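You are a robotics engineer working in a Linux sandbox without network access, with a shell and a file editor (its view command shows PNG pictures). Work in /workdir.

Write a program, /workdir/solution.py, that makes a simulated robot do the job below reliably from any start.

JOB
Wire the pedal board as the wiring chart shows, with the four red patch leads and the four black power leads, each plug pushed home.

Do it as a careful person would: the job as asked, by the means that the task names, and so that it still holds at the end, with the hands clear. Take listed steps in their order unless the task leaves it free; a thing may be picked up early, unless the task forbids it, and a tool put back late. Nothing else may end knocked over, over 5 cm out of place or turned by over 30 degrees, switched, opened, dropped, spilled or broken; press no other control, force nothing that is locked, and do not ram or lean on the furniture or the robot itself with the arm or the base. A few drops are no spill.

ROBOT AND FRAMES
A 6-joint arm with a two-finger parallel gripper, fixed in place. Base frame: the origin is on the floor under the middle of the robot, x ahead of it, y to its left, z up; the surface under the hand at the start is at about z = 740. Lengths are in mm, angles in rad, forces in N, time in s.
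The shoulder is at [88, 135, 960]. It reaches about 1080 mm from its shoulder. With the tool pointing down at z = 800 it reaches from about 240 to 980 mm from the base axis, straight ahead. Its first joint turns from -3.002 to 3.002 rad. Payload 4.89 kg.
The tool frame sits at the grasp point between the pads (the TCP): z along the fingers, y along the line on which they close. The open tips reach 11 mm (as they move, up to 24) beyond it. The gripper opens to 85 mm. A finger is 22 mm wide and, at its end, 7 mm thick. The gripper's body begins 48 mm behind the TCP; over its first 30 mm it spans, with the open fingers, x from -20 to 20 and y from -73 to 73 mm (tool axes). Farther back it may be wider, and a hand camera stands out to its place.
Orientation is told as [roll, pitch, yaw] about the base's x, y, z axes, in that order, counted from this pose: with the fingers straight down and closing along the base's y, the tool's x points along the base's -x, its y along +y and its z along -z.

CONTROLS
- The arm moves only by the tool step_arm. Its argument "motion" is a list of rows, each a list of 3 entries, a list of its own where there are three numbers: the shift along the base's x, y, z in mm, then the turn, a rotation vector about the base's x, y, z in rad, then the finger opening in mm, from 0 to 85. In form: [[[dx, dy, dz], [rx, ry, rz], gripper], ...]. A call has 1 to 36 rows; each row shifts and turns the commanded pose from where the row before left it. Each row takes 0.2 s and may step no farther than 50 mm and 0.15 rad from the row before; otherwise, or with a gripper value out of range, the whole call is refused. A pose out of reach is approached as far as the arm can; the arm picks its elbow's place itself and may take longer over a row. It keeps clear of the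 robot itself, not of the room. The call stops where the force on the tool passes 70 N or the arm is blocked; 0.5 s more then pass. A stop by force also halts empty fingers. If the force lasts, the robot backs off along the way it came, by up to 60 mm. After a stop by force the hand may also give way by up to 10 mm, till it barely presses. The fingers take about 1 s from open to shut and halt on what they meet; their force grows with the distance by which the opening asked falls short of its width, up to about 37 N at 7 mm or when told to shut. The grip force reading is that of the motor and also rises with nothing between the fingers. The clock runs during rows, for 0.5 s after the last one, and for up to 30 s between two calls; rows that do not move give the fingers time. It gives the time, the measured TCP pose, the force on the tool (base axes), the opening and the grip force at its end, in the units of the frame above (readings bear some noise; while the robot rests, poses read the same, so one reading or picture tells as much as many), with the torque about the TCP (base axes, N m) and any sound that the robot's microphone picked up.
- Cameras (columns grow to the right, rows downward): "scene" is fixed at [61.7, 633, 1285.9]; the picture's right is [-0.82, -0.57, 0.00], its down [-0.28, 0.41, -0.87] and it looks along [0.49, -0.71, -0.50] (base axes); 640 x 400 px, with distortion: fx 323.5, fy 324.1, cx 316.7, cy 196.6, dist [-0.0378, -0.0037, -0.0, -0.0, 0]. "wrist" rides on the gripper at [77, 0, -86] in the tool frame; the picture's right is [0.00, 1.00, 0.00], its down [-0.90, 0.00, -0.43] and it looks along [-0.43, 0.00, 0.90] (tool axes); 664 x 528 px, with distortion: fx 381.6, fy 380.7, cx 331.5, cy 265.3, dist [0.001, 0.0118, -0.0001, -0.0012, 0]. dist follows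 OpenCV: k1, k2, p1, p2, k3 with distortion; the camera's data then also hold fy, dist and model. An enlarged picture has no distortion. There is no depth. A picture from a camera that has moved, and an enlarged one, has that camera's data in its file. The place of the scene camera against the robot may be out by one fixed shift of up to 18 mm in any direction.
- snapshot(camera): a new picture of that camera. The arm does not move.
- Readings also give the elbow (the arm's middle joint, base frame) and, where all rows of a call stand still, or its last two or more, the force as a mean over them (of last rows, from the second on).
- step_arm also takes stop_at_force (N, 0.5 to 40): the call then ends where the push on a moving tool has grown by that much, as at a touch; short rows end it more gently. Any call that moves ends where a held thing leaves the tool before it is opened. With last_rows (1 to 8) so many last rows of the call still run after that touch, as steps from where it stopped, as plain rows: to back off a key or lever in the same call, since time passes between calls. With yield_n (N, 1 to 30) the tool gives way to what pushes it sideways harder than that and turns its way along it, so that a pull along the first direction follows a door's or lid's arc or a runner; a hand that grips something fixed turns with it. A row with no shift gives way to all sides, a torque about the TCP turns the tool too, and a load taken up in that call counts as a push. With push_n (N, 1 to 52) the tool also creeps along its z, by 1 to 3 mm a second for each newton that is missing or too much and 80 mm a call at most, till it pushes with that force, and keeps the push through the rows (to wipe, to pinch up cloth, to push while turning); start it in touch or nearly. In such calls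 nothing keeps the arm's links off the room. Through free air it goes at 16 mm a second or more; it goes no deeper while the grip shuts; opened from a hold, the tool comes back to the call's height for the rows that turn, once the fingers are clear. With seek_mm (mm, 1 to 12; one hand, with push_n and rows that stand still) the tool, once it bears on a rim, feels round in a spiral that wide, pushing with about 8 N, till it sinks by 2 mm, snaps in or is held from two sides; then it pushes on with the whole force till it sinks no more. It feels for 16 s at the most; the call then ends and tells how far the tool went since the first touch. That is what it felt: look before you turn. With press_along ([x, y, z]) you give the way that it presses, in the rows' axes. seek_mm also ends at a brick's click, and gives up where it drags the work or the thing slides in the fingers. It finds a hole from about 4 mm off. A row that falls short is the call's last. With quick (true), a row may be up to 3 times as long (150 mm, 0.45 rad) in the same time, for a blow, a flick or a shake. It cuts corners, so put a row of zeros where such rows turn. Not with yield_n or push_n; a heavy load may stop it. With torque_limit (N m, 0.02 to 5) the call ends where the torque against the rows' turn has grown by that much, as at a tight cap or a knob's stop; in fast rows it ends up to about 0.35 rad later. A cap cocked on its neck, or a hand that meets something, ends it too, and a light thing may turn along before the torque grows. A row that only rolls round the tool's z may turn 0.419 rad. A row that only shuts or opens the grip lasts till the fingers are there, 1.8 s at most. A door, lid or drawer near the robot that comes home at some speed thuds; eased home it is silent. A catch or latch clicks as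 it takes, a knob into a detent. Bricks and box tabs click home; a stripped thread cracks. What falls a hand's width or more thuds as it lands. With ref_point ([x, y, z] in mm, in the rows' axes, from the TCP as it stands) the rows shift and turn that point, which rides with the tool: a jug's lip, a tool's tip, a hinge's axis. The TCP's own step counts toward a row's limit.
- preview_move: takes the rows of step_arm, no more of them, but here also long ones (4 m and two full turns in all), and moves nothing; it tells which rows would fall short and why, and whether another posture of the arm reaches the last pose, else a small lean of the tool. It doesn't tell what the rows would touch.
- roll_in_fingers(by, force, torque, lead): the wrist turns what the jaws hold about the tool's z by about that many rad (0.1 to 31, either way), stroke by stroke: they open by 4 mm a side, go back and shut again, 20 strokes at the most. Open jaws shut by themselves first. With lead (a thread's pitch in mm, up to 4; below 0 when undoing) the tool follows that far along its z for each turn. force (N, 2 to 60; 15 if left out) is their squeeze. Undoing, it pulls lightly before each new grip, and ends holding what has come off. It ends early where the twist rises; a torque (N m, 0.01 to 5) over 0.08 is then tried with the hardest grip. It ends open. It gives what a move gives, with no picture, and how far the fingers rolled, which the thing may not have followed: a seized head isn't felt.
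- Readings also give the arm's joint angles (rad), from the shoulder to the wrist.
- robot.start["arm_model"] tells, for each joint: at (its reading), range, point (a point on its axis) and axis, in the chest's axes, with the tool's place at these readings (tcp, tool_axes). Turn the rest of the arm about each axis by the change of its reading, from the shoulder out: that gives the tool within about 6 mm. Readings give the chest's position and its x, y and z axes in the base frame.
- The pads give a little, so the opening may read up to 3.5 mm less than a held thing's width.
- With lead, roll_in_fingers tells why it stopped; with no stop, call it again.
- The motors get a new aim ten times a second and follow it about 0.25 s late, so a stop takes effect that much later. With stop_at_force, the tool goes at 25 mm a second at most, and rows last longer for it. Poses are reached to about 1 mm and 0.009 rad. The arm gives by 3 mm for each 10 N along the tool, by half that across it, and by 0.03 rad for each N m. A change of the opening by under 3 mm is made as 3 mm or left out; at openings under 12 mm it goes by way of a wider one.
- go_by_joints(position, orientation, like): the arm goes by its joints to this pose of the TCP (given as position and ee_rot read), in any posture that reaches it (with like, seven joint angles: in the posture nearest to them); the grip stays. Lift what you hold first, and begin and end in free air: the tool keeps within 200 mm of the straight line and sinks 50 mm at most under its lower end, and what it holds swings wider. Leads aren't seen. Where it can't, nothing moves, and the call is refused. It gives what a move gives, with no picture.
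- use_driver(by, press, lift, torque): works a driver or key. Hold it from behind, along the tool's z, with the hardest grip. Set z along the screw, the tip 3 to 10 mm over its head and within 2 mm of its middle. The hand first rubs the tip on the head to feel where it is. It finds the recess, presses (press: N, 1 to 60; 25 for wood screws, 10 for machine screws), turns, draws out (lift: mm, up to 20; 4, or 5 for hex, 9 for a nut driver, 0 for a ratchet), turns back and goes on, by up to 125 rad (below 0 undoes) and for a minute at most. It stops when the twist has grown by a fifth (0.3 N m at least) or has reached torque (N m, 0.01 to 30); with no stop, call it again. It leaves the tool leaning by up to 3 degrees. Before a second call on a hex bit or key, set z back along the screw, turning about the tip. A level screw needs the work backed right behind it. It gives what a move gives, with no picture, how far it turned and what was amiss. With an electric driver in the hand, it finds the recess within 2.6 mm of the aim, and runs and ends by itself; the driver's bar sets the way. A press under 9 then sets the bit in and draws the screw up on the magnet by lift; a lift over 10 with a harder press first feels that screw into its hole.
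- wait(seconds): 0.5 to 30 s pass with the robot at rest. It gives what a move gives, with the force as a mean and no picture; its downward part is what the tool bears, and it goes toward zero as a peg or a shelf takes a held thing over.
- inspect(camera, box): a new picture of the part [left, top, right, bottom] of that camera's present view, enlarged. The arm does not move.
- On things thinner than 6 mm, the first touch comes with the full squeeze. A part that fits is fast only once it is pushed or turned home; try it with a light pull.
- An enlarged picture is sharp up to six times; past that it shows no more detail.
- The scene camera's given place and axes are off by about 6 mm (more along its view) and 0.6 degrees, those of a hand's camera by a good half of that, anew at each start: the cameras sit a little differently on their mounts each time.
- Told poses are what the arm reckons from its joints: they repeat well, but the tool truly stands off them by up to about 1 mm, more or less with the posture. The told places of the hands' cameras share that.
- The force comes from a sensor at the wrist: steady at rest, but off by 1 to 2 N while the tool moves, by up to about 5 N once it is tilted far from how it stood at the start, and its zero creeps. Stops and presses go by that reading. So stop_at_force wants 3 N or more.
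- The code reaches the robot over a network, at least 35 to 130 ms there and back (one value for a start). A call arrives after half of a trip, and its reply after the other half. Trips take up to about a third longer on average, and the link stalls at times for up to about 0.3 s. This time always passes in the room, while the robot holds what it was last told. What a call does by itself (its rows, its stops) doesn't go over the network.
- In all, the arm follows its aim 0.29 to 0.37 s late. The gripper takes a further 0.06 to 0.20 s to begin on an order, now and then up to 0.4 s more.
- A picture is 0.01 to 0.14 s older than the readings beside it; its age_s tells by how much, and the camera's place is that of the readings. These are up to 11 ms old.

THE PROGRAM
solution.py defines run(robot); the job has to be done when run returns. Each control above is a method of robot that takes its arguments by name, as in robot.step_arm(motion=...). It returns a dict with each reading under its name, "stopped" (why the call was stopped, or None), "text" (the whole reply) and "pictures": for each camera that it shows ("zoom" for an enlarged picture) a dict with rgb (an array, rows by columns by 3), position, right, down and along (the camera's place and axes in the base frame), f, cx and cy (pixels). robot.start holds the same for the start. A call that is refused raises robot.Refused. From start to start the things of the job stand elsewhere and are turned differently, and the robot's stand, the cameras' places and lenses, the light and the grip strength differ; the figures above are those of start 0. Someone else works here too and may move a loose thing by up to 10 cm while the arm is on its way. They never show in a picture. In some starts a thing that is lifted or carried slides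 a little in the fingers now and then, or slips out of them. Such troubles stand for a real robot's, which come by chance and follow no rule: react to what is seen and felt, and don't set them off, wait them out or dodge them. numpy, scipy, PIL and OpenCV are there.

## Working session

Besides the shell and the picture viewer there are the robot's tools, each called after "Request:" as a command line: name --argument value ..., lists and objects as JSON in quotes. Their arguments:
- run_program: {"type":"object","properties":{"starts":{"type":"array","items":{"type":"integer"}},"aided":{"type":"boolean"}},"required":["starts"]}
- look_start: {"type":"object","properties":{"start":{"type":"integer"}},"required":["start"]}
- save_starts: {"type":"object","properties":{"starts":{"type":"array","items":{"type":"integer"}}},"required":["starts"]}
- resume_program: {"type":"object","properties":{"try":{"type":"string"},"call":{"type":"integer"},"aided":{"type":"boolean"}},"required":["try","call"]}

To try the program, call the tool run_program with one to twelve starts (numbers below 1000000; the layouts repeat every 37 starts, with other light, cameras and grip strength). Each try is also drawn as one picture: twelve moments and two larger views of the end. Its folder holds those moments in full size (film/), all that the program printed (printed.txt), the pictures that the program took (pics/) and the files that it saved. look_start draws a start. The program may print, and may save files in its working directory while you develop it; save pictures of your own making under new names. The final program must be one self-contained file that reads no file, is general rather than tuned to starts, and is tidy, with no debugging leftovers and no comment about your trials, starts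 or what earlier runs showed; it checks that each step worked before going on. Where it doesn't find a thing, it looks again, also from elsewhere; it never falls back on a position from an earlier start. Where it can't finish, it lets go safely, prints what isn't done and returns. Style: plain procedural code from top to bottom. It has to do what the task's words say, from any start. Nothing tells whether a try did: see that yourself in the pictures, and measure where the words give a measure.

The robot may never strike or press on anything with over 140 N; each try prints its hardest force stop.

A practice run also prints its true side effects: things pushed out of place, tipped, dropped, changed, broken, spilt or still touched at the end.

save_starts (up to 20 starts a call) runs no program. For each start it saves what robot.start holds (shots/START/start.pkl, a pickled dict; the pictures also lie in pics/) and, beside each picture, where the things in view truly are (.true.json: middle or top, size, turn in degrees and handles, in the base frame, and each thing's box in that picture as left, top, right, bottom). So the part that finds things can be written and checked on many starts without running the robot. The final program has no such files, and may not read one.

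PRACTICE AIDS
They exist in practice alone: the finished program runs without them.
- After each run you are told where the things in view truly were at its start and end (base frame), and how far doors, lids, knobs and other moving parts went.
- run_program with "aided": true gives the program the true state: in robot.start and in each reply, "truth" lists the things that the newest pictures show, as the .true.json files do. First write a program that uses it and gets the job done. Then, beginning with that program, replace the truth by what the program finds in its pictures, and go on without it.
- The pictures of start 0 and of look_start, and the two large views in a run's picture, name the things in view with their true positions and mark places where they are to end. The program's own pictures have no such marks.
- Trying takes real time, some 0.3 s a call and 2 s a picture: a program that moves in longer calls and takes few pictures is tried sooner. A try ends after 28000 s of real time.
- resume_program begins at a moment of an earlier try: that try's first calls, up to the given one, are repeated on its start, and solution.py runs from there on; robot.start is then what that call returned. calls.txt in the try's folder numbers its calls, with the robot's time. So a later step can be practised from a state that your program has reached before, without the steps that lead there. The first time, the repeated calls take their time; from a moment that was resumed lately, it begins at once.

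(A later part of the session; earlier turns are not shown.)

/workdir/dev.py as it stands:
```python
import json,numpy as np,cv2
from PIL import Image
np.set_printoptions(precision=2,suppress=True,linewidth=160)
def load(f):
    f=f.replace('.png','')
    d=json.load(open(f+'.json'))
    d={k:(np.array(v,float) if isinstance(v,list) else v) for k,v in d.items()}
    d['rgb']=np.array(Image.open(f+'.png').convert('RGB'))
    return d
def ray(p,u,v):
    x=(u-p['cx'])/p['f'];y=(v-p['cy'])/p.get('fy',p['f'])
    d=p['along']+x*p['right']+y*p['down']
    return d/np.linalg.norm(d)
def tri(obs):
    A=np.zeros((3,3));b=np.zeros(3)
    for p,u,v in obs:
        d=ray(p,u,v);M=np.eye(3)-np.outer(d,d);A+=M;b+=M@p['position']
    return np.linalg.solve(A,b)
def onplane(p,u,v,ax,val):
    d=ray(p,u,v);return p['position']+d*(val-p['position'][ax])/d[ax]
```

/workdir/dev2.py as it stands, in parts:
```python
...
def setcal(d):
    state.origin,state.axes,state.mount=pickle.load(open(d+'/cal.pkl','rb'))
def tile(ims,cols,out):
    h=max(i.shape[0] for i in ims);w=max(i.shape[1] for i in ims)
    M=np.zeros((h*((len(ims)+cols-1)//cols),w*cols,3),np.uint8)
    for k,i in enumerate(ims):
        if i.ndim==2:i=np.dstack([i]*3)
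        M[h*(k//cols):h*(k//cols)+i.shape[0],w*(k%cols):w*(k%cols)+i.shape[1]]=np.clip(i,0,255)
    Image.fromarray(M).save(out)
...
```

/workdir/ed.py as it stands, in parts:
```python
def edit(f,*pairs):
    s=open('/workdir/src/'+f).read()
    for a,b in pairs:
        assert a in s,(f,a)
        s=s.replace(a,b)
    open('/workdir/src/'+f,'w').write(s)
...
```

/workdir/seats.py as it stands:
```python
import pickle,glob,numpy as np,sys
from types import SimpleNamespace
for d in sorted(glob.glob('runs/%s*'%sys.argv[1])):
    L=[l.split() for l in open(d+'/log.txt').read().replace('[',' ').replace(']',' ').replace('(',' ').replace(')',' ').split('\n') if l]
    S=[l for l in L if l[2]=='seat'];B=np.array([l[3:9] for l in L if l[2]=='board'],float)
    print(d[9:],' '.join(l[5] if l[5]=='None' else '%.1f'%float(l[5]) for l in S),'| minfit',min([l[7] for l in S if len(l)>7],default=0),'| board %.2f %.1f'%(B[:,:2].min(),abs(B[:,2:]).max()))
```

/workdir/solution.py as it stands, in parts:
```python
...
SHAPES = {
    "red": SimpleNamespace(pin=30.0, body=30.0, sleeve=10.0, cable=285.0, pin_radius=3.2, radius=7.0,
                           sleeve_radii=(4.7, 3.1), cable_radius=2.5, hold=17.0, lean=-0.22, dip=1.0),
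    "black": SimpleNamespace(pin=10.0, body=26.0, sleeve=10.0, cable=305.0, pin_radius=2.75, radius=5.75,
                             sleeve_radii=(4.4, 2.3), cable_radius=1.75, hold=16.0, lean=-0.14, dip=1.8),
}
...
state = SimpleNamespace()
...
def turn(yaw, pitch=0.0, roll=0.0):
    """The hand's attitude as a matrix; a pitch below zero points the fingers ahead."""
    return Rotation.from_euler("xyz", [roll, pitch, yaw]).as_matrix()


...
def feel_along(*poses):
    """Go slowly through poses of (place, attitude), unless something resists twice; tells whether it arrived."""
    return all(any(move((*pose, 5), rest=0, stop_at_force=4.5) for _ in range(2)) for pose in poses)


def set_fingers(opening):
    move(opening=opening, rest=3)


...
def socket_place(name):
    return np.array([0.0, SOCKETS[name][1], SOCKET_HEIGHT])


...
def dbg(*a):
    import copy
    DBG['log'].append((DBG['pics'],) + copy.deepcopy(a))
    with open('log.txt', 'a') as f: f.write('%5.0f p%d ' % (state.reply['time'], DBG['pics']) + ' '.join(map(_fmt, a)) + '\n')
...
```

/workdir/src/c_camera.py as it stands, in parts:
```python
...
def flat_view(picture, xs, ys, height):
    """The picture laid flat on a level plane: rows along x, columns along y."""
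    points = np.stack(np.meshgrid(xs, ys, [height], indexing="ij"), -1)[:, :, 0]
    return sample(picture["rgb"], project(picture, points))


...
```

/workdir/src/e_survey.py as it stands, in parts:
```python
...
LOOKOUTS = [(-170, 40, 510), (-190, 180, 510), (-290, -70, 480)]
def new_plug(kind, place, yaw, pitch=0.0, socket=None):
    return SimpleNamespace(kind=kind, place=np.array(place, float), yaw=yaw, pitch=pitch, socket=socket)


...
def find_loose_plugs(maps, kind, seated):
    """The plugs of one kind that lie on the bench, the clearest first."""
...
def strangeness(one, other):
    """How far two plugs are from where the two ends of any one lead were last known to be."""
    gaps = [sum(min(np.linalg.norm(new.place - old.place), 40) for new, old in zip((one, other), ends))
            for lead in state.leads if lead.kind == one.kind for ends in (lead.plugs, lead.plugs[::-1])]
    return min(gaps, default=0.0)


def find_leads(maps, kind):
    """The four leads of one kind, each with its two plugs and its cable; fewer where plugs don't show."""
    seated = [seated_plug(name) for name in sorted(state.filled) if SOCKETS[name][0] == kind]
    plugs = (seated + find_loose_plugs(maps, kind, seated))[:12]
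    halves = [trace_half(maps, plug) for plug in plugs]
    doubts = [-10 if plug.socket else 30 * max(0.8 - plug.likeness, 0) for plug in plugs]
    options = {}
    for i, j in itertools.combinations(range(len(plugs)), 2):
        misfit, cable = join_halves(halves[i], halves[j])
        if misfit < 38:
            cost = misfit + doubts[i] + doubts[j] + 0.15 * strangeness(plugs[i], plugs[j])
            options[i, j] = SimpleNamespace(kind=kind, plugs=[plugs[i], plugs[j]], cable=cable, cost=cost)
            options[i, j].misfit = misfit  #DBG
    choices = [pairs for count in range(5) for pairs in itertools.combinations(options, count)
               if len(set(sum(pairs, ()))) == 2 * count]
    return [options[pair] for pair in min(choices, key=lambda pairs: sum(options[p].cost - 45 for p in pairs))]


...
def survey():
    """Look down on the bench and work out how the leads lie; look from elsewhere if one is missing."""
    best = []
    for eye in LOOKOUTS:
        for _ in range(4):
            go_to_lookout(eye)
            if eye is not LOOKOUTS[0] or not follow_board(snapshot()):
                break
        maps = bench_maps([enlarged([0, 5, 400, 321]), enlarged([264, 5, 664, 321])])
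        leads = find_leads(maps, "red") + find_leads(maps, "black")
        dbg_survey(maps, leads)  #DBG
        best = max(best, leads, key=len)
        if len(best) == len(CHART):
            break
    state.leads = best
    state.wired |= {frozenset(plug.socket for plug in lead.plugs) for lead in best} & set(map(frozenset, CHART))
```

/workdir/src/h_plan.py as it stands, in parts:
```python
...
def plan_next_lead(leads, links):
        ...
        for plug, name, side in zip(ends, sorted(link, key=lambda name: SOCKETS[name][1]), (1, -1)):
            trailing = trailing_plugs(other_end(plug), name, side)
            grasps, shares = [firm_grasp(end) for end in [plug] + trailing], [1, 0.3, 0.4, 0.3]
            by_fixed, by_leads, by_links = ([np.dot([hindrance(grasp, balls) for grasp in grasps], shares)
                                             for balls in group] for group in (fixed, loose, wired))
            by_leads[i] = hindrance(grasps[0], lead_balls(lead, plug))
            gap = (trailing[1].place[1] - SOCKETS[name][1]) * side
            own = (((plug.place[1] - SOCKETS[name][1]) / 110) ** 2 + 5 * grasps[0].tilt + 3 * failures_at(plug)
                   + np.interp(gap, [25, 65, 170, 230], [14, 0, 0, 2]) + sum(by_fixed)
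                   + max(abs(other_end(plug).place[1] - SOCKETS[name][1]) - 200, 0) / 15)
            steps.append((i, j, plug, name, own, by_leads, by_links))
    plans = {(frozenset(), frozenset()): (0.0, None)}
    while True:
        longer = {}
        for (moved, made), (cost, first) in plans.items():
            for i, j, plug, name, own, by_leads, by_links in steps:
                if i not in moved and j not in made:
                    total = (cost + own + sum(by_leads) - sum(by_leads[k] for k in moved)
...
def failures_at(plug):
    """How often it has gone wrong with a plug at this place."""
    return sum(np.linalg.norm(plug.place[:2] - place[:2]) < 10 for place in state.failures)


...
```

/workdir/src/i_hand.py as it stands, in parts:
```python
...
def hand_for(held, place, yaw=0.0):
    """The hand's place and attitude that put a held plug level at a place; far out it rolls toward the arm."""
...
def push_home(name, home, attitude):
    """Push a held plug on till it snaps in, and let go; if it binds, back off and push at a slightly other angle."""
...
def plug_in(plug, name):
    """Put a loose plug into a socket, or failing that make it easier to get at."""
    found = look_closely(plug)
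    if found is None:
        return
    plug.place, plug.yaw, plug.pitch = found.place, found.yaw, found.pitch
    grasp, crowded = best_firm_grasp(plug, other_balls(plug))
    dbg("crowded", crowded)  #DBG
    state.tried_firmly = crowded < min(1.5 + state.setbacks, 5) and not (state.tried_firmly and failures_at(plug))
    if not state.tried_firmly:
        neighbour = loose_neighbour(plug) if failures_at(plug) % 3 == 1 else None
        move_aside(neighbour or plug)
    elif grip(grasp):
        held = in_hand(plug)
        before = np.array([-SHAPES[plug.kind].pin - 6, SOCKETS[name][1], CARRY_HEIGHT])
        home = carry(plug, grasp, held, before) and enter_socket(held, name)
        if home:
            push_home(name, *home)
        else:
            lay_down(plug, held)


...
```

View /tmp/m.png

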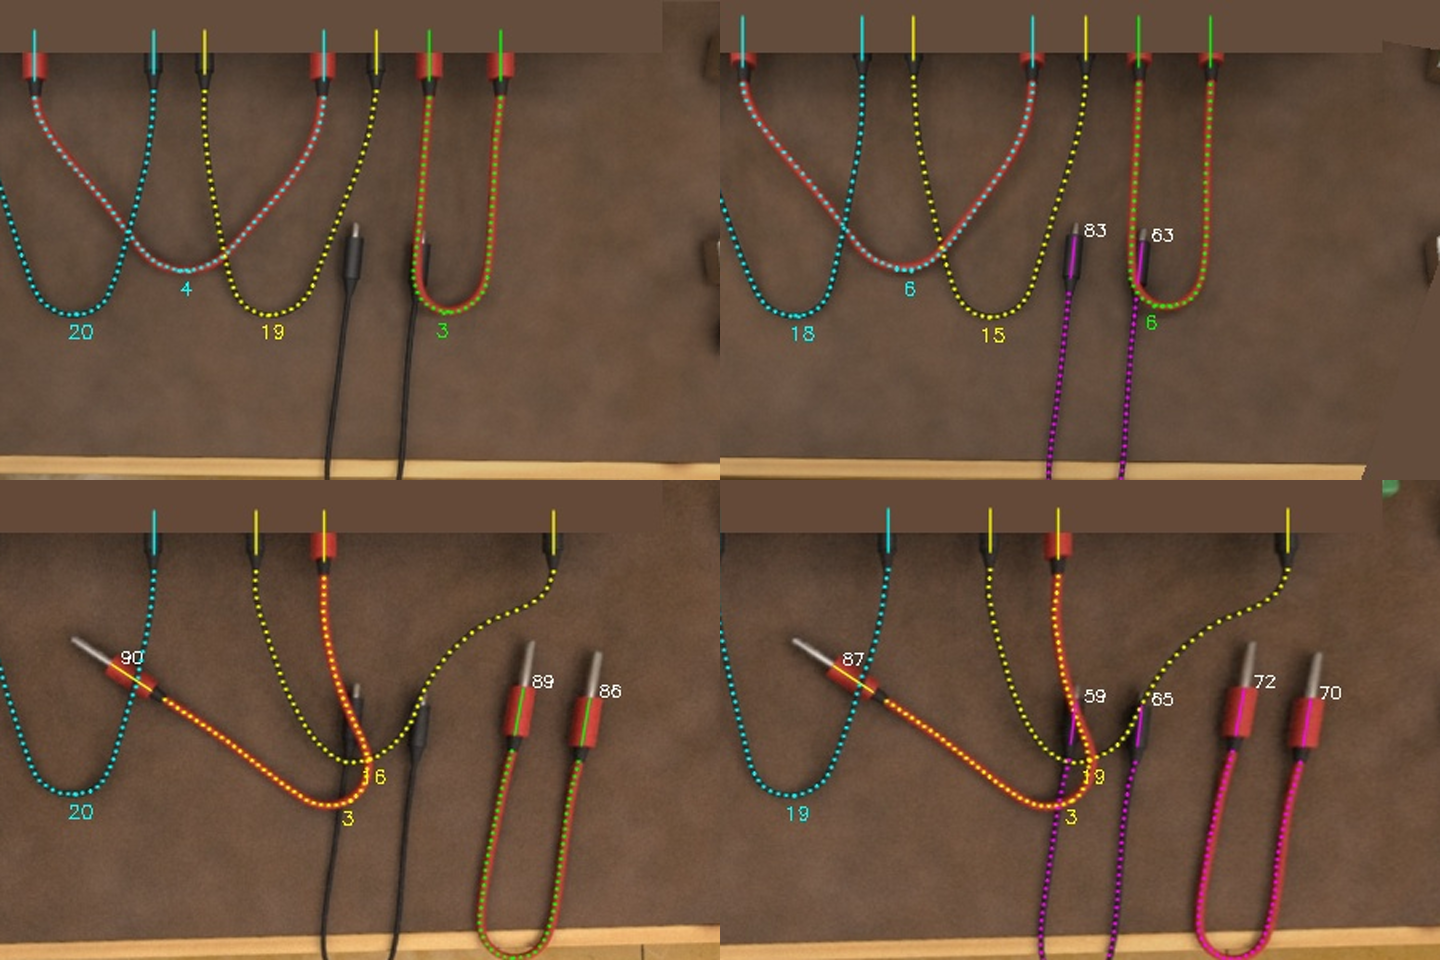

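```bash
cd /workdir && cat > moved.py <<'EOF'
import sys,glob,pickle,numpy as np,os
from types import SimpleNamespace
for d in sorted(sum([glob.glob('runs/%s*'%a) for a in sys.argv[1:]],[])):
    log=pickle.load(open(d+'/log.pkl','rb'));prev=None;job=None;o=''
    for e in log:
        if e[1]=='JOB': job=e[2]
        if e[1]=='close' and np.linalg.norm(e[2].place-e[3].place)>6: o+=' close%.0f'%np.linalg.norm(e[2].place-e[3].place)
        if e[1]=='SURVEY' and e[3]==8:
            L=e[5].leads;P=np.array([p.place for l in L for p in l.plugs])
            for l in prev or []:
                if job is not None and any(np.linalg.norm(p.place-job.place)<8 for p in l.plugs): continue
                g=[np.linalg.norm(P-p.place,axis=1).min() for p in l.plugs]
                if max(g)>12:o+=' s%d:%s%s'%(e[2],l.kind,np.round(g))
            prev=L
    if o:print(d,o)
EOF
python moved.py 022 023 024; cat dev2.py | head -50; grep -il -e slip -e slid -e thud -e 'left the' runs/02[234]*/calls.txt runs/02[234]*/log.txt; head -5 runs/024_start38/calls.txt | cut -c1-200
```

```text
runs/022_start11  s15:red[ 0. 23.]
runs/022_start12  s9:black[13.  0.]
runs/023_start11  s4:black[ 0. 17.]
runs/023_start18  s1:black[24. 20.] s2:black[15.  4.]
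runs/024_start38  s16:black[ 0. 30.]
runs/024_start40  s6:black[ 4. 20.]
runs/024_start41  s7:red[ 3. 29.] s8:red[ 9. 32.]
import glob,pickle,sys,os,time
from dev import load,Image,json
exec(''.join(open(f).read() for f in sorted(glob.glob('/workdir/src/[a-y]_*.py'))))
np.set_printoptions(precision=2,suppress=True,linewidth=160)
def setcal(d):
    state.origin,state.axes,state.mount=pickle.load(open(d+'/cal.pkl','rb'))
def tile(ims,cols,out):
    h=max(i.shape[0] for i in ims);w=max(i.shape[1] for i in ims)
    M=np.zeros((h*((len(ims)+cols-1)//cols),w*cols,3),np.uint8)
    for k,i in enumerate(ims):
        if i.ndim==2:i=np.dstack([i]*3)
        M[h*(k//cols):h*(k//cols)+i.shape[0],w*(k%cols):w*(k%cols)+i.shape[1]]=np.clip(i,0,255)
    Image.fromarray(M).save(out)
def draw_survey(maps,leads,sc=1.0):
    im=np.clip(maps['rgb']*(100/state.bench_colour[0]),0,255).astype(np.uint8)[::-1,::-1].copy()
    if sc!=1: im=cv2.resize(im,None,fx=sc,fy=sc,interpolation=cv2.INTER_CUBIC)
    eye=maps['eye']
    def px(P):
        P=np.atleast_2d(P);q=eye[:2]+(P[:,:2]-eye[:2])*((eye[2]-5)/(eye[2]-P[:,2]))[:,None]
        return np.round(np.column_stack([MAP_Y[-1]-q[:,1],MAP_X[-1]-q[:,0]])*sc*16).astype(np.int32)
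    cols=[(0,255,255),(255,255,0),(0,255,0),(255,0,255)]
    for k,l in enumerate(leads):
        c=cols[k%4]
        for q in px(l.cable): cv2.circle(im,tuple(q),10,c,-1,cv2.LINE_AA,4)
        q=px(l.cable[len(l.cable)//2])[0]//16
        cv2.putText(im,'%.0f'%getattr(l,'misfit',0),(q[0]-5,q[1]+15),0,.4,c)
        for p in l.plugs:
            sh=SHAPES[p.kind];q=px(along_plug(p,np.array([-sh.body,0])))
            cv2.line(im,tuple(q[0]),tuple(q[1]),c,1,cv2.LINE_AA,4)
            if hasattr(p,'likeness'):cv2.putText(im,'%.0f'%(100*p.likeness),(q[1][0]//16+6,q[1][1]//16),0,.35,(255,255,255))
    return im[int(30*sc):int(-30*sc),int(90*sc):int(-110*sc)]
def runlog(d):
    setcal(d)
    log=pickle.load(open(d+'/log.pkl','rb'))
    zs=sorted(glob.glob(d+'/pics/*_zoom.png'),key=lambda f:int(os.path.basename(f).split('_')[0]))
    return log,zs
def draw_outline(pic,plug,sides=True,col=(0,255,0),im=None,gain=1.6):
    if im is None: im=np.clip(pic['rgb']*gain,0,255).astype(np.uint8)
    a,b=outline_pixels(pic,outline(plug.kind),np.r_[plug.place,plug.yaw,plug.pitch][None],0)
    for q in a[0]: cv2.circle(im,tuple(np.round(q*16).astype(int)),16,col,-1,cv2.LINE_AA,4)
    return im
1 1.7 s step_arm
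2 1.7 s snapshot
3 4.2 s step_arm
4 4.3 s snapshot
5 6.7 s step_arm
```

```bash
cd /workdir && python - <<'EOF'
from ed import *
edit('e_survey.py',
('''def find_leads(maps, kind):''','''def hidden_plugs(kind, shown):
    """Loose plugs that showed at the last look but don't now: a lead may have come to hang over them."""
    return [new_plug(kind, old.place, old.yaw) for lead in state.leads for old in lead.plugs
            if lead.kind == kind and not old.socket and failures_at(old) < 2
            and all(np.linalg.norm(old.place - new.place) > 8 for new in shown)]


def find_leads(maps, kind, with_hidden):'''),
('''    plugs = (seated + find_loose_plugs(maps, kind, seated))[:12]
''','''    plugs = (seated + find_loose_plugs(maps, kind, seated))[:12]
    plugs += hidden_plugs(kind, plugs)[:2 * with_hidden]
'''),
('''            cost = misfit + doubts[i] + doubts[j] + 0.15 * strangeness(plugs[i], plugs[j])
''','''            cost = (misfit + doubts[i] + doubts[j] + 0.15 * strangeness(plugs[i], plugs[j])
                    - 12 * (frozenset((plugs[i].socket, plugs[j].socket)) in state.wired))
'''),
('''        leads = find_leads(maps, "red") + find_leads(maps, "black")
''','''        leads = [lead for kind in SHAPES for lead in find_leads(maps, kind, eye is LOOKOUTS[-1])]
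'''),
('''yaw=yaw, pitch=pitch, socket=socket)''','''yaw=yaw, pitch=pitch, socket=socket,
                           likeness=0.4)'''))
edit('i_hand.py',
('''            push_home(name, *home)
        else:''','''            push_home(name, *home)
            plug.place, plug.socket = socket_place(name), name
        else:'''))
edit('h_plan.py',
('''                   + np.interp(gap, [25, 65, 170, 230], [14, 0, 0, 2]) + sum(by_fixed)
''','''                   + np.interp(gap, [25, 65, 170, 230], [14, 0, 0, 2]) + sum(by_fixed) + 4 * (plug.likeness < 0.46)
'''))
EOF
cat > inject.py <<'EOF'

_carry, _in_hand = carry, in_hand
INJ = {}
def _rng():
    if 'r' not in INJ: INJ['r'] = np.random.default_rng(int(abs(state.origin[0]) * 1000) + SEED)
    return INJ['r']
def in_hand(plug):
    p, a = _in_hand(plug)
    r = _rng()
    if r.random() < P_SLIDE:
        d = np.array([r.uniform(-5, 5), 0, r.uniform(-1, 4)]); t = r.uniform(-0.12, 0.12)
        dbg("NOTE", "slide(%.0f,%.0f,%.2f)" % (d[0], d[2], t))
        c = p - a[:, 0] * 16
        return c + turn(0, t) @ (p - c) + d, turn(0, t) @ a
    return p, a
def carry(plug, grasp, held, place, yaw=0.0):
    r = _rng()
    if r.random() < P_DROP:
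        s = min(r.uniform(0.1, 1.2), 1)
        dbg("NOTE", "drop%.1f" % s)
        mid = plug.place + s * (place - plug.place); mid[2] = place[2]
        _carry(plug, grasp, held, mid, plug.yaw + s * (yaw - plug.yaw))
        set_fingers(24); set_fingers(0)
        feel_along(hand_for(held, place, yaw))
        return False
    return _carry(plug, grasp, held, place, yaw)
EOF
./build.sh; (echo "SEED,P_SLIDE,P_DROP=0,0.25,0.15"; cat inject.py) >> solution.py; python -c "import solution"
```

```text
1296 solution.py
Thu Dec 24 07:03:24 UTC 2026
```

Request:
run_program --starts '[48,49,50,51,52,53,54,55]'

```text
start 48: the program ran to its end; ended at 962 s after 500 calls; force stops 0; side effects: none; picture: runs/025_start48/film.png
truly, at the start (base frame, mm): red patch lead middle [518.0, -727.0, 743.0]; red patch plug middle [613.0, -769.0, 747.0], turned -103.0 degrees; red patch plug middle [622.0, -728.0, 747.0], turned -103.0 degrees; black power lead middle [545.0, -667.0, 742.0]; black power plug middle [643.0, -675.0, 746.0], turned -82.0 degrees; black power plug middle [638.0, -634.0, 746.0], turned -82.0 degrees; black power lead middle [571.0, -541.0, 742.0]; black power plug middle [664.0, -574.0, 746.0], turned -98.0 degrees; black power plug middle [670.0, -533.0, 746.0], turned -98.0 degrees; red patch lead middle [572.0, -475.0, 743.0]; red patch plug middle [674.0, -497.0, 747.0], turned -91.0 degrees; red patch plug middle [674.0, -455.0, 747.0], turned -91.0 degrees; black power lead middle [575.0, -418.0, 742.0]; black power plug middle [674.0, -419.0, 746.0], turned -79.0 degrees; black power plug middle [666.0, -378.0, 746.0], turned -79.0 degrees; red patch lead middle [511.0, -314.0, 743.0]
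truly, at the end (base frame, mm): red patch lead middle [639.0, -661.0, 764.0]; red patch plug middle [740.0, -680.0, 775.0], turned -89.0 degrees; red patch plug middle [739.0, -638.0, 775.0], turned -89.0 degrees; black power lead middle [640.0, -575.0, 760.0]; black power plug middle [730.0, -607.0, 775.0], turned -89.0 degrees; black power plug middle [728.0, -506.0, 775.0], turned -88.0 degrees; black power lead middle [652.0, -612.0, 757.0]; black power plug middle [732.0, -711.0, 775.0], turned -89.0 degrees; black power plug middle [729.0, -536.0, 775.0], turned -89.0 degrees; red patch lead middle [646.0, -493.0, 762.0]; red patch plug middle [738.0, -576.0, 775.0], turned -89.0 degrees; red patch plug middle [734.0, -406.0, 775.0], turned -88.0 degrees; black power lead middle [640.0, -367.0, 762.0]; black power plug middle [727.0, -446.0, 775.0], turned -89.0 degrees; black power plug middle [723.0, -271.0, 775.0], turned -88.0 degrees; red patch lead middle [639.0, -351.0, 763.0]
All eight leads are wired as the chart shows, each plug home.

start 49: the program ran to its end; ended at 839 s after 449 calls; force stops 0; side effects: none; picture: runs/025_start49/film.png
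truly, at the start (base frame, mm): red patch lead middle [559.0, -704.0, 743.0]; red patch plug middle [656.0, -741.0, 747.0], turned -99.0 degrees; red patch plug middle [662.0, -699.0, 747.0], turned -99.0 degrees; black power lead middle [567.0, -588.0, 742.0]; black power lead middle [537.0, -509.0, 742.0]; red patch lead middle [509.0, -414.0, 743.0]; red patch plug middle [608.0, -446.0, 747.0], turned -96.0 degrees; red patch plug middle [612.0, -405.0, 747.0], turned -97.0 degrees; black power lead middle [535.0, -348.0, 742.0]; black power plug middle [633.0, -368.0, 746.0], turned -89.0 degrees; black power plug middle [632.0, -326.0, 746.0], turned -89.0 degrees; red patch lead middle [527.0, -270.0, 743.0]; red patch plug middle [630.0, -282.0, 747.0], turned -85.0 degrees; red patch plug middle [626.0, -240.0, 747.0], turned -85.0 degrees; black power lead middle [592.0, -188.0, 742.0]; black power plug middle [689.0, -206.0, 746.0], turned -88.0 degrees
truly, at the end (base frame, mm): red patch lead middle [633.0, -641.0, 764.0]; red patch plug middle [734.0, -663.0, 775.0], turned -90.0 degrees; red patch plug middle [734.0, -621.0, 775.0], turned -90.0 degrees; black power lead middle [641.0, -605.0, 758.0]; black power plug middle [725.0, -694.0, 775.0], turned -91.0 degrees; black power plug middle [727.0, -519.0, 775.0], turned -90.0 degrees; black power lead middle [633.0, -540.0, 758.0]; black power plug middle [726.0, -590.0, 775.0], turned -91.0 degrees; black power plug middle [727.0, -489.0, 775.0], turned -90.0 degrees; red patch lead middle [645.0, -474.0, 763.0]; red patch plug middle [735.0, -559.0, 775.0], turned -91.0 degrees; red patch plug middle [736.0, -389.0, 775.0], turned -90.0 degrees; black power lead middle [634.0, -410.0,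 759.0]; black power plug middle [727.0, -459.0, 775.0], turned -91.0 degrees; black power plug middle [728.0, -358.0, 775.0], turned -90.0 degrees; red patch lead middle [636.0, -306.0, 764.0]
All eight leads are wired as the chart shows, each plug home.

start 50: the program ran to its end; ended at 1023 s after 558 calls; force stops 0; side effects: none; picture: runs/025_start50/film.png
truly, at the start (base frame, mm): red patch lead middle [508.0, -829.0, 743.0]; red patch plug middle [606.0, -795.0, 747.0], turned -59.0 degrees; red patch plug middle [585.0, -759.0, 747.0], turned -59.0 degrees; black power lead middle [449.0, -659.0, 742.0]; black power plug middle [546.0, -682.0, 746.0], turned -92.0 degrees; black power plug middle [547.0, -640.0, 746.0], turned -92.0 degrees; black power lead middle [563.0, -625.0, 742.0]; black power plug middle [637.0, -695.0, 746.0], turned -100.0 degrees; black power plug middle [644.0, -654.0, 746.0], turned -100.0 degrees; red patch lead middle [512.0, -542.0, 743.0]; red patch plug middle [616.0, -544.0, 747.0], turned -79.0 degrees; red patch plug middle [608.0, -502.0, 747.0], turned -79.0 degrees; black power lead middle [515.0, -439.0, 742.0]; black power plug middle [612.0, -460.0, 746.0], turned -90.0 degrees; black power plug middle [612.0, -418.0, 746.0], turned -90.0 degrees; red patch lead middle [498.0, -360.0, 743.0]
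truly, at the end (base frame, mm): red patch lead middle [593.0, -695.0, 765.0]; red patch plug middle [694.0, -719.0, 775.0], turned -91.0 degrees; red patch plug middle [695.0, -677.0, 775.0], turned -91.0 degrees; black power lead middle [602.0, -652.0, 763.0]; black power plug middle [685.0, -749.0, 775.0], turned -92.0 degrees; black power plug middle [688.0, -575.0, 775.0], turned -91.0 degrees; black power lead middle [603.0, -603.0, 765.0]; black power plug middle [687.0, -646.0, 775.0], turned -91.0 degrees; black power plug middle [689.0, -545.0, 775.0], turned -90.0 degrees; red patch lead middle [607.0, -527.0, 761.0]; red patch plug middle [696.0, -615.0, 775.0], turned -92.0 degrees; red patch plug middle [699.0, -445.0, 775.0], turned -90.0 degrees; black power lead middle [597.0, -463.0, 758.0]; black power plug middle [689.0, -515.0, 775.0], turned -91.0 degrees; black power plug middle [691.0, -414.0, 775.0], turned -91.0 degrees; red patch lead middle [600.0, -361.0, 764.0]
All eight leads are wired as the chart shows, each plug home.

start 51: the program ran to its end; ended at 1039 s after 541 calls; force stops 0; side effects: none; picture: runs/025_start51/film.png
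truly, at the start (base frame, mm): red patch lead middle [546.0, -743.0, 743.0]; red patch plug middle [648.0, -727.0, 747.0], turned -69.0 degrees; red patch plug middle [634.0, -687.0, 747.0], turned -70.0 degrees; black power lead middle [502.0, -530.0, 742.0]; black power plug middle [585.0, -583.0, 746.0], turned -110.0 degrees; black power plug middle [600.0, -543.0, 746.0], turned -110.0 degrees; black power lead middle [581.0, -522.0, 743.0]; black power plug middle [670.0, -558.0, 746.0], turned -104.0 degrees; black power plug middle [679.0, -517.0, 746.0], turned -104.0 degrees; red patch lead middle [530.0, -446.0, 743.0]; red patch plug middle [634.0, -443.0, 747.0], turned -77.0 degrees; red patch plug middle [624.0, -402.0, 747.0], turned -77.0 degrees; black power lead middle [565.0, -339.0, 742.0]; black power plug middle [662.0, -360.0, 746.0], turned -90.0 degrees; black power plug middle [662.0, -318.0, 746.0], turned -90.0 degrees; red patch lead middle [554.0, -288.0, 744.0]
truly, at the end (base frame, mm): red patch lead middle [635.0, -625.0, 764.0]; red patch plug middle [737.0, -646.0, 775.0], turned -89.0 degrees; red patch plug middle [736.0, -604.0, 775.0], turned -89.0 degrees; black power lead middle [645.0, -592.0, 755.0]; black power plug middle [729.0, -677.0, 775.0], turned -90.0 degrees; black power plug middle [726.0, -502.0, 775.0], turned -89.0 degrees; black power lead middle [635.0, -529.0, 757.0]; black power plug middle [728.0, -573.0, 775.0], turned -90.0 degrees; black power plug middle [727.0, -472.0, 775.0], turned -89.0 degrees; red patch lead middle [645.0, -458.0, 761.0]; red patch plug middle [736.0, -542.0, 775.0], turned -90.0 degrees; red patch plug middle [734.0, -372.0, 775.0], turned -89.0 degrees; black power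 lead middle [638.0, -407.0, 758.0]; black power plug middle [725.0, -442.0, 775.0], turned -89.0 degrees; black power plug middle [725.0, -341.0, 775.0], turned -89.0 degrees; red patch lead middle [632.0, -291.0, 764.0]
All eight leads are wired as the chart shows, each plug home.

start 52: the program ran to its end; ended at 952 s after 522 calls; force stops 0; side effects: none; picture: runs/025_start52/film.png
truly, at the start (base frame, mm): red patch lead middle [498.0, -824.0, 743.0]; red patch plug middle [601.0, -822.0, 747.0], turned -77.0 degrees; red patch plug middle [592.0, -781.0, 747.0], turned -77.0 degrees; black power lead middle [485.0, -723.0, 742.0]; black power plug middle [584.0, -719.0, 746.0], turned -75.0 degrees; black power plug middle [574.0, -678.0, 746.0], turned -75.0 degrees; black power lead middle [508.0, -609.0, 742.0]; black power plug middle [605.0, -632.0, 746.0], turned -91.0 degrees; black power plug middle [606.0, -591.0, 746.0], turned -91.0 degrees; red patch lead middle [516.0, -519.0, 743.0]; red patch plug middle [617.0, -546.0, 747.0], turned -93.0 degrees; red patch plug middle [619.0, -504.0, 747.0], turned -93.0 degrees; black power lead middle [488.0, -426.0, 742.0]; black power plug middle [579.0, -464.0, 746.0], turned -100.0 degrees; black power plug middle [587.0, -423.0, 746.0], turned -100.0 degrees; red patch lead middle [511.0, -350.0, 743.0]
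truly, at the end (base frame, mm): red patch lead middle [570.0, -721.0, 764.0]; red patch plug middle [671.0, -743.0, 775.0], turned -90.0 degrees; red patch plug middle [671.0, -700.0, 775.0], turned -90.0 degrees; black power lead middle [573.0, -638.0, 760.0]; black power plug middle [662.0, -670.0, 775.0], turned -90.0 degrees; black power plug middle [662.0, -569.0, 775.0], turned -89.0 degrees; black power lead middle [578.0, -677.0, 761.0]; black power plug middle [663.0, -773.0, 775.0], turned -90.0 degrees; black power plug middle [662.0, -599.0, 775.0], turned -89.0 degrees; red patch lead middle [579.0, -553.0, 762.0]; red patch plug middle [670.0, -638.0, 775.0], turned -90.0 degrees; red patch plug middle [669.0, -469.0, 775.0], turned -89.0 degrees; black power lead middle [567.0, -490.0, 759.0]; black power plug middle [661.0, -539.0, 775.0], turned -90.0 degrees; black power plug middle [661.0, -438.0, 775.0], turned -90.0 degrees; red patch lead middle [567.0, -387.0, 764.0]
All eight leads are wired as the chart shows, each plug home.

start 53: the program ran to its end; ended at 1276 s after 707 calls; force stops 0; side effects: none; picture: runs/025_start53/film.png
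truly, at the start (base frame, mm): red patch lead middle [499.0, -700.0, 744.0]; red patch plug middle [588.0, -754.0, 747.0], turned -110.0 degrees; red patch plug middle [602.0, -716.0, 747.0], turned -110.0 degrees; black power lead middle [511.0, -644.0, 742.0]; black power plug middle [609.0, -658.0, 746.0], turned -86.0 degrees; black power plug middle [606.0, -616.0, 746.0], turned -86.0 degrees; black power lead middle [473.0, -558.0, 742.0]; black power plug middle [571.0, -574.0, 746.0], turned -87.0 degrees; black power plug middle [569.0, -533.0, 746.0], turned -87.0 degrees; red patch lead middle [462.0, -483.0, 743.0]; red patch plug middle [565.0, -488.0, 747.0], turned -81.0 degrees; red patch plug middle [559.0, -447.0, 747.0], turned -81.0 degrees; black power lead middle [487.0, -391.0, 742.0]; black power plug middle [584.0, -408.0, 746.0], turned -88.0 degrees; black power plug middle [583.0, -367.0, 746.0], turned -88.0 degrees; red patch lead middle [464.0, -313.0, 743.0]
truly, at the end (base frame, mm): red patch lead middle [574.0, -661.0, 759.0]; red patch plug middle [674.0, -686.0, 775.0], turned -92.0 degrees; red patch plug middle [675.0, -644.0, 775.0], turned -92.0 degrees; black power lead middle [584.0, -590.0, 763.0]; black power plug middle [668.0, -613.0, 775.0], turned -92.0 degrees; black power plug middle [671.0, -512.0, 775.0], turned -91.0 degrees; black power lead middle [583.0, -619.0, 764.0]; black power plug middle [664.0, -717.0, 775.0], turned -92.0 degrees; black power plug middle [670.0, -542.0, 775.0], turned -92.0 degrees; red patch lead middle [588.0, -495.0, 765.0]; red patch plug middle [677.0, -582.0, 775.0], turned -92.0 degrees; red patch plug middle [682.0, -412.0, 775.0], turned -91.0 degrees; black power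 lead middle [579.0, -430.0, 776.0]; black power plug middle [672.0, -482.0, 775.0], turned -92.0 degrees; black power plug middle [675.0, -381.0, 775.0], turned -92.0 degrees; red patch lead middle [584.0, -327.0, 764.0]
All eight leads are wired as the chart shows, each plug home.

start 54: the program ran to its end; ended at 1116 s after 596 calls; force stops 0; side effects: none; picture: runs/025_start54/film.png
truly, at the start (base frame, mm): red patch lead middle [522.0, -732.0, 743.0]; red patch plug middle [626.0, -741.0, 747.0], turned -83.0 degrees; red patch plug middle [621.0, -699.0, 747.0], turned -83.0 degrees; black power lead middle [431.0, -599.0, 742.0]; black power plug middle [519.0, -646.0, 746.0], turned -110.0 degrees; black power plug middle [527.0, -613.0, 746.0], turned -110.0 degrees; black power lead middle [456.0, -535.0, 742.0]; black power plug middle [549.0, -566.0, 746.0], turned -101.0 degrees; black power plug middle [555.0, -525.0, 746.0], turned -96.0 degrees; red patch lead middle [483.0, -458.0, 743.0]; red patch plug middle [583.0, -486.0, 747.0], turned -94.0 degrees; red patch plug middle [586.0, -444.0, 747.0], turned -94.0 degrees; black power lead middle [543.0, -353.0, 742.0]; black power plug middle [639.0, -378.0, 746.0], turned -93.0 degrees; black power plug middle [641.0, -337.0, 746.0], turned -92.0 degrees; red patch lead middle [465.0, -287.0, 743.0]
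truly, at the end (base frame, mm): red patch lead middle [605.0, -674.0, 763.0]; red patch plug middle [706.0, -695.0, 775.0], turned -89.0 degrees; red patch plug middle [706.0, -653.0, 775.0], turned -89.0 degrees; black power lead middle [612.0, -636.0, 761.0]; black power plug middle [698.0, -726.0, 775.0], turned -90.0 degrees; black power plug middle [696.0, -551.0, 775.0], turned -89.0 degrees; black power lead middle [603.0, -574.0, 757.0]; black power plug middle [697.0, -622.0, 775.0], turned -89.0 degrees; black power plug middle [696.0, -521.0, 775.0], turned -89.0 degrees; red patch lead middle [614.0, -508.0, 763.0]; red patch plug middle [705.0, -591.0, 775.0], turned -90.0 degrees; red patch plug middle [703.0, -422.0, 775.0], turned -89.0 degrees; black power lead middle [602.0, -444.0, 759.0]; black power plug middle [696.0, -491.0, 775.0], turned -89.0 degrees; black power plug middle [695.0, -390.0, 775.0], turned -89.0 degrees; red patch lead middle [601.0, -340.0, 764.0]
All eight leads are wired as the chart shows, each plug home.

start 55: the program ran to its end; ended at 1117 s after 606 calls; force stops 0; side effects: none; picture: runs/025_start55/film.png
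truly, at the start (base frame, mm): red patch lead middle [429.0, -664.0, 743.0]; red patch plug middle [529.0, -690.0, 747.0], turned -92.0 degrees; red patch plug middle [531.0, -648.0, 747.0], turned -92.0 degrees; black power lead middle [517.0, -532.0, 743.0]; black power plug middle [589.0, -603.0, 746.0], turned -123.0 degrees; black power plug middle [608.0, -566.0, 746.0], turned -122.0 degrees; black power lead middle [514.0, -485.0, 743.0]; black power plug middle [605.0, -521.0, 746.0], turned -99.0 degrees; black power plug middle [614.0, -480.0, 746.0], turned -98.0 degrees; red patch lead middle [497.0, -407.0, 743.0]; red patch plug middle [596.0, -440.0, 747.0], turned -97.0 degrees; red patch plug middle [600.0, -398.0, 747.0], turned -97.0 degrees; black power lead middle [478.0, -338.0, 742.0]; black power plug middle [575.0, -356.0, 746.0], turned -89.0 degrees; black power plug middle [574.0, -314.0, 746.0], turned -89.0 degrees; red patch lead middle [477.0, -240.0, 743.0]
truly, at the end (base frame, mm): red patch lead middle [562.0, -626.0, 764.0]; red patch plug middle [663.0, -648.0, 775.0], turned -90.0 degrees; red patch plug middle [663.0, -606.0, 775.0], turned -90.0 degrees; black power lead middle [573.0, -531.0, 763.0]; black power plug middle [655.0, -575.0, 775.0], turned 90.0 degrees; black power plug middle [655.0, -474.0, 775.0], turned 91.0 degrees; black power lead middle [569.0, -589.0, 759.0]; black power plug middle [654.0, -678.0, 775.0], turned -91.0 degrees; black power plug middle [655.0, -504.0, 775.0], turned -90.0 degrees; red patch lead middle [573.0, -458.0, 762.0]; red patch plug middle [663.0, -543.0, 775.0], turned -91.0 degrees; red patch plug middle [663.0, -374.0, 775.0], turned -89.0 degrees; black power lead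 middle [561.0, -395.0, 759.0]; black power plug middle [655.0, -444.0, 775.0], turned -90.0 degrees; black power plug middle [655.0, -343.0, 775.0], turned -90.0 degrees; red patch lead middle [563.0, -291.0, 764.0]
All eight leads are wired as the chart shows, each plug home.
```

```bash
cd /workdir; python summ.py 025; python seats.py 025 | awk '{printf "%s ",$1; for(i=NF-22;i<=NF;i++) printf "%s ",$i; print ""}'
```

```text
025_start48  0:Su3/drop0.5 1:De9/s 2:Su4/slide(-5,3,0.01)/drop0.9 3:Su4/sw/slide(3,1,0.04)+ 4:DeI+ 5:ChO/slide(-5,4,-0.05)/s-16+ 6:Dr9/s-3+ 7:Su1+ 8:PhO/slide(2,4,-0.03)/s3+ 9:ChI-+ 10:Su3+ 11:Ch9/slide(1,-1,0.12)/s 12:Su2/s 13:Ph9/SIDE/s 14:PhI+ 15:DrO/s 16:DeO/s-7+/BOARDMOVED 17:AmI-+/GAP DRIVE 9V 1.0/GAP DRIVE OUT 1.5 END16 OK
025_start49  0:Su1/slide(-3,-1,0.01)/s 1:Dr9/drop0.4 2:Dr9/s 3:Ph9/s 4:Su2/s 5:PhO+ 6:ChI+ 7:Su3/s 8:Ch9/slide(3,3,-0.02)-+ 9:ChO+ 10:DeI+ 11:Su4/drop0.1 12:PhI/sw/s-8+ 13:DrO+ 14:Su4/s 15:De9+ 16:DeO+ 17:AmI+ END16 OK
025_start50  0:Su3/s 1:Ch9/drop1.0 2:Ch9/s 3:Dr9/s 4:Su1/sw/w12.1/CARRYstop 5:Su1/sw/slide(-1,1,-0.09)/s 6:PhO/slide(-1,3,-0.01)/s-7+/BOARDMOVED 7:ChI/sw+ 8:Su2/s 9:Ph9/drop0.3 10:Ph9/s 11:ChO-+ 12:DeI/s-8-+ 13:PhI/drop0.1 14:PhI+ 15:DrO+ 16:Su4/s 17:De9+ 18:AmI/slide(3,-1,0.08)-----/BOARDMOVED/BOARDMOVED 20:DeO/slide(-3,1,-0.06)/s-9+/BOARDMOVED 21:AmI+ END16 OK
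025_start51  0:Su2/s 1:Ph9/s 2:PhI+ 3:DrO+ 4:Dr9/s 5:Su1/sw/blk9 6:Su1/slide(-5,1,-0.05)/s 7:Su3/drop0.3 8:Su3/s 9:Ch9/slide(3,3,0.10)---+ 10:PhO/sw/drop1.0 11:PhO/sw/s-7+ 12:ChI/sw/blk9 13:ChI/ASIDE 14:ChI/SIDE+ 15:ChO/slide(-4,4,-0.03)/s-11+ 16:DeI/sw/slide(-3,4,0.04)/s-8+ 17:Su4/slide(4,4,0.06)----+ 18:De9/s 19:DeO/s-8-+ 20:AmI/drop0.4 21:AmI/sw/slide(-4,1,0.02)/s-13+ END16 OK
025_start52  0:Dr9/drop1.0 1:Su1/slide(1,1,-0.05)/s 2:Dr9/s 3:ChI+ 4:PhO+ 5:Su3+ 6:Ch9/s 7:ChO/slide(-1,1,-0.11)/s-19---+ 8:DeI+ 9:Su2/s/BOARDMOVED 10:Ph9/s 11:PhI+ 12:DrO+ 13:Su4/s 14:De9/drop0.6 15:De9/ASIDEc/w2.5 16:De9/sw/s 17:DeO/drop0.4 18:DeO+ 19:AmI+/GAP SUPPLY 1 1.0 END16 OK
025_start53  0:Su2+ 1:Ph9/s 2:PhI/slide(1,2,0.06)---+ 3:DrO-+/BOARDMOVED 4:Su3/s 5:Ch9/drop0.6 6:Ch9/s 7:ChO/drop0.7 8:ChO+ 9:DeI/slide(-4,2,-0.05)/drop0.9 10:DeI/ASIDE 11:DeI/slide(-1,-0,-0.09)/drop0.3 12:DeI/ASIDE 13:DeI/sw/slide(0,1,0.03)-+ 14:Dr9/sw/drop1.0 [15:7leads] [16:7leads] 17:PhO/sw/slide(5,-0,0.04)----+ [18:7leads] [19:7leads] 20:ChI/sw/slide(4,1,-0.01)--+ [21:7leads] [22:7leads] 23:Su4/drop1.0 [24:7leads] [25:7leads] 26:De9/s [27:7leads] [28:7leads] 29:Su4/fit0.37 [30:7leads] [31:7leads] 32:Su4/ASIDE [33:7leads] [34:7leads] 35:Su4/sw/slide(3,4,-0.03)/s [36:7leads] [37:7leads] 38:DeO+ [39:7leads] [40:7leads] 41:AmI/slide(-3,2,0.08)/s-8+ [42:7leads] [43:7leads] 44:Su1/s 45:Dr9/fit0.30 [46:7leads] [47:7leads] 48:Dr9/ASIDEc/w1.5 49:Dr9/fit0.43/slide(3,3,-0.05)/s END16 OK
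025_start54  0:PhI-+ 1:DrO/slide(4,2,0.09)---+ 2:Dr9/sw/drop1.0/BOARDMOVED 3:Su1/s-3+ 4:Dr9/ASIDEc/w2.4 5:Dr9/drop0.6 6:Dr9/fit0.38 7:Dr9/fit0.34 8:Dr9/ASIDEc/w1.0 9:Dr9/ASIDE 10:Dr9/s 11:Su2/s 12:Ph9/sw/s 13:PhO/slide(2,3,-0.11)/s-18-----/BOARDMOVED/BOARDMOVED/GAP PHASE OUT 21.0--+ 15:ChI/drop0.2 16:ChI+ 17:Su3+ 18:Ch9/s 19:Su4/s 20:De9/s 21:ChO+ 22:DeI+ 23:DeO+/BOARDMOVED 24:AmI+ END16 OK
025_start55  0:Dr9/s 1:Su1/drop0.5 2:Su1/s 3:ChI/drop1.0 4:ChI/slide(4,3,-0.09)----- 6:ChI/sw+ 7:PhO/drop0.9 8:PhO/s-9+ 9:Su2/s 10:Ph9/s 11:Su3/slide(3,-0,-0.10)+ 12:Ch9/slide(-4,4,-0.08)/s-9 13:Ch9/sw/s 14:ChO+ 15:DeI+ 16:PhI+ 17:DrO+ 18:Su4/s 19:De9/s 20:DeO/slide(2,3,-0.11)/s-11----- 22:AmI/s-8+ 23:DeO+ END16 OK
start48 0.5 0.8 0.8 1.0 0.8 0.5 1.0 0.8 0.8 1.2 1.5 1.2 1.5 1.5 1.5 2.2 | minfit 0.56 | board 0.95 1.1 
start49 1.5 1.2 1.2 1.0 1.0 1.0 0.5 1.2 1.2 1.2 1.0 1.2 1.2 1.2 1.2 1.5 | minfit 0.58 | board 0.97 0.6 
start50 0.5 0.8 0.5 0.8 0.5 1.0 0.8 0.8 1.0 0.5 1.0 0.8 1.2 1.0 1.0 1.2 | minfit 0.55 | board 0.89 17.7 
start51 1.5 1.2 1.2 1.2 1.2 0.5 0.8 0.0 0.5 1.5 0.8 1.2 1.2 1.5 1.0 1.0 | minfit 0.58 | board 0.97 0.8 
start52 0.8 0.8 0.5 0.5 0.5 0.8 1.0 1.2 1.2 1.0 1.0 0.8 1.0 1.2 1.2 1.0 | minfit 0.54 | board 0.92 1.1 
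start53 1.5 0.5 0.5 1.0 0.8 0.8 1.0 1.0 1.0 1.0 1.2 1.2 1.2 1.5 1.2 1.5 | minfit 0.54 | board 0.97 1.1 
start54 1.2 0.5 0.5 0.5 0.5 0.5 1.0 0.8 0.8 0.5 0.8 0.8 1.0 1.2 1.0 1.0 | minfit 0.56 | board 0.89 21.8 
start55 1.0 1.2 1.2 1.5 1.2 1.2 1.2 1.0 1.5 1.2 1.0 1.0 1.2 1.2 1.5 1.2 | minfit 0.56 | board 0.96 0.6 
```

```bash
cd /workdir && ls shots | tr '\n' ' '; ls runs/025_start48/pics | head -30 | tr '\n' ' '; sed -n 1,25p dev.py
```

```text
0 1 10 11 12 13 14 15 16 17 18 19 2 3 4 5 6 7 8 9 000_scene.json 000_scene.png 000_wrist.json 000_wrist.png 002_wrist.json 002_wrist.png 005_wrist.json 005_wrist.png 007_wrist.json 007_wrist.png 009_wrist.json 009_wrist.png 012_wrist.json 012_wrist.png 014_wrist.json 014_wrist.png 016_wrist.json 016_wrist.png 019_wrist.json 019_wrist.png 021_wrist.json 021_wrist.png 023_wrist.json 023_wrist.png 026_wrist.json 026_wrist.png 027_zoom.json 027_zoom.png 028_zoom.json 028_zoom.png import json,numpy as np,cv2
from PIL import Image
np.set_printoptions(precision=2,suppress=True,linewidth=160)
def load(f):
    f=f.replace('.png','')
    d=json.load(open(f+'.json'))
    d={k:(np.array(v,float) if isinstance(v,list) else v) for k,v in d.items()}
    d['rgb']=np.array(Image.open(f+'.png').convert('RGB'))
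    return d
def ray(p,u,v):
    x=(u-p['cx'])/p['f'];y=(v-p['cy'])/p.get('fy',p['f'])
    d=p['along']+x*p['right']+y*p['down']
    return d/np.linalg.norm(d)
def tri(obs):
    A=np.zeros((3,3));b=np.zeros(3)
    for p,u,v in obs:
        d=ray(p,u,v);M=np.eye(3)-np.outer(d,d);A+=M;b+=M@p['position']
    return np.linalg.solve(A,b)
def onplane(p,u,v,ax,val):
    d=ray(p,u,v);return p['position']+d*(val-p['position'][ax])/d[ax]
```

```bash
cd /workdir && cat > /tmp/ch.py <<'EOF'
import sys; sys.path.insert(0,'/workdir')
from dev2 import *
ims=[]
ds=sorted(glob.glob('runs/024_start[34]*')+glob.glob('runs/025*')+['runs/023_start19'])
for d in ds:
    setcal(d); state.mount=np.zeros(6)
    p=load(d+'/pics/000_scene.png')
    v=flat_view(p,np.arange(110,400,1.7),np.arange(-260,340,1.7),0)[::-1,::-1]
    ims.append(v)
tile(ims,4,'/tmp/m.png')
EOF
python /tmp/ch.py
```

```text
(no output)
```

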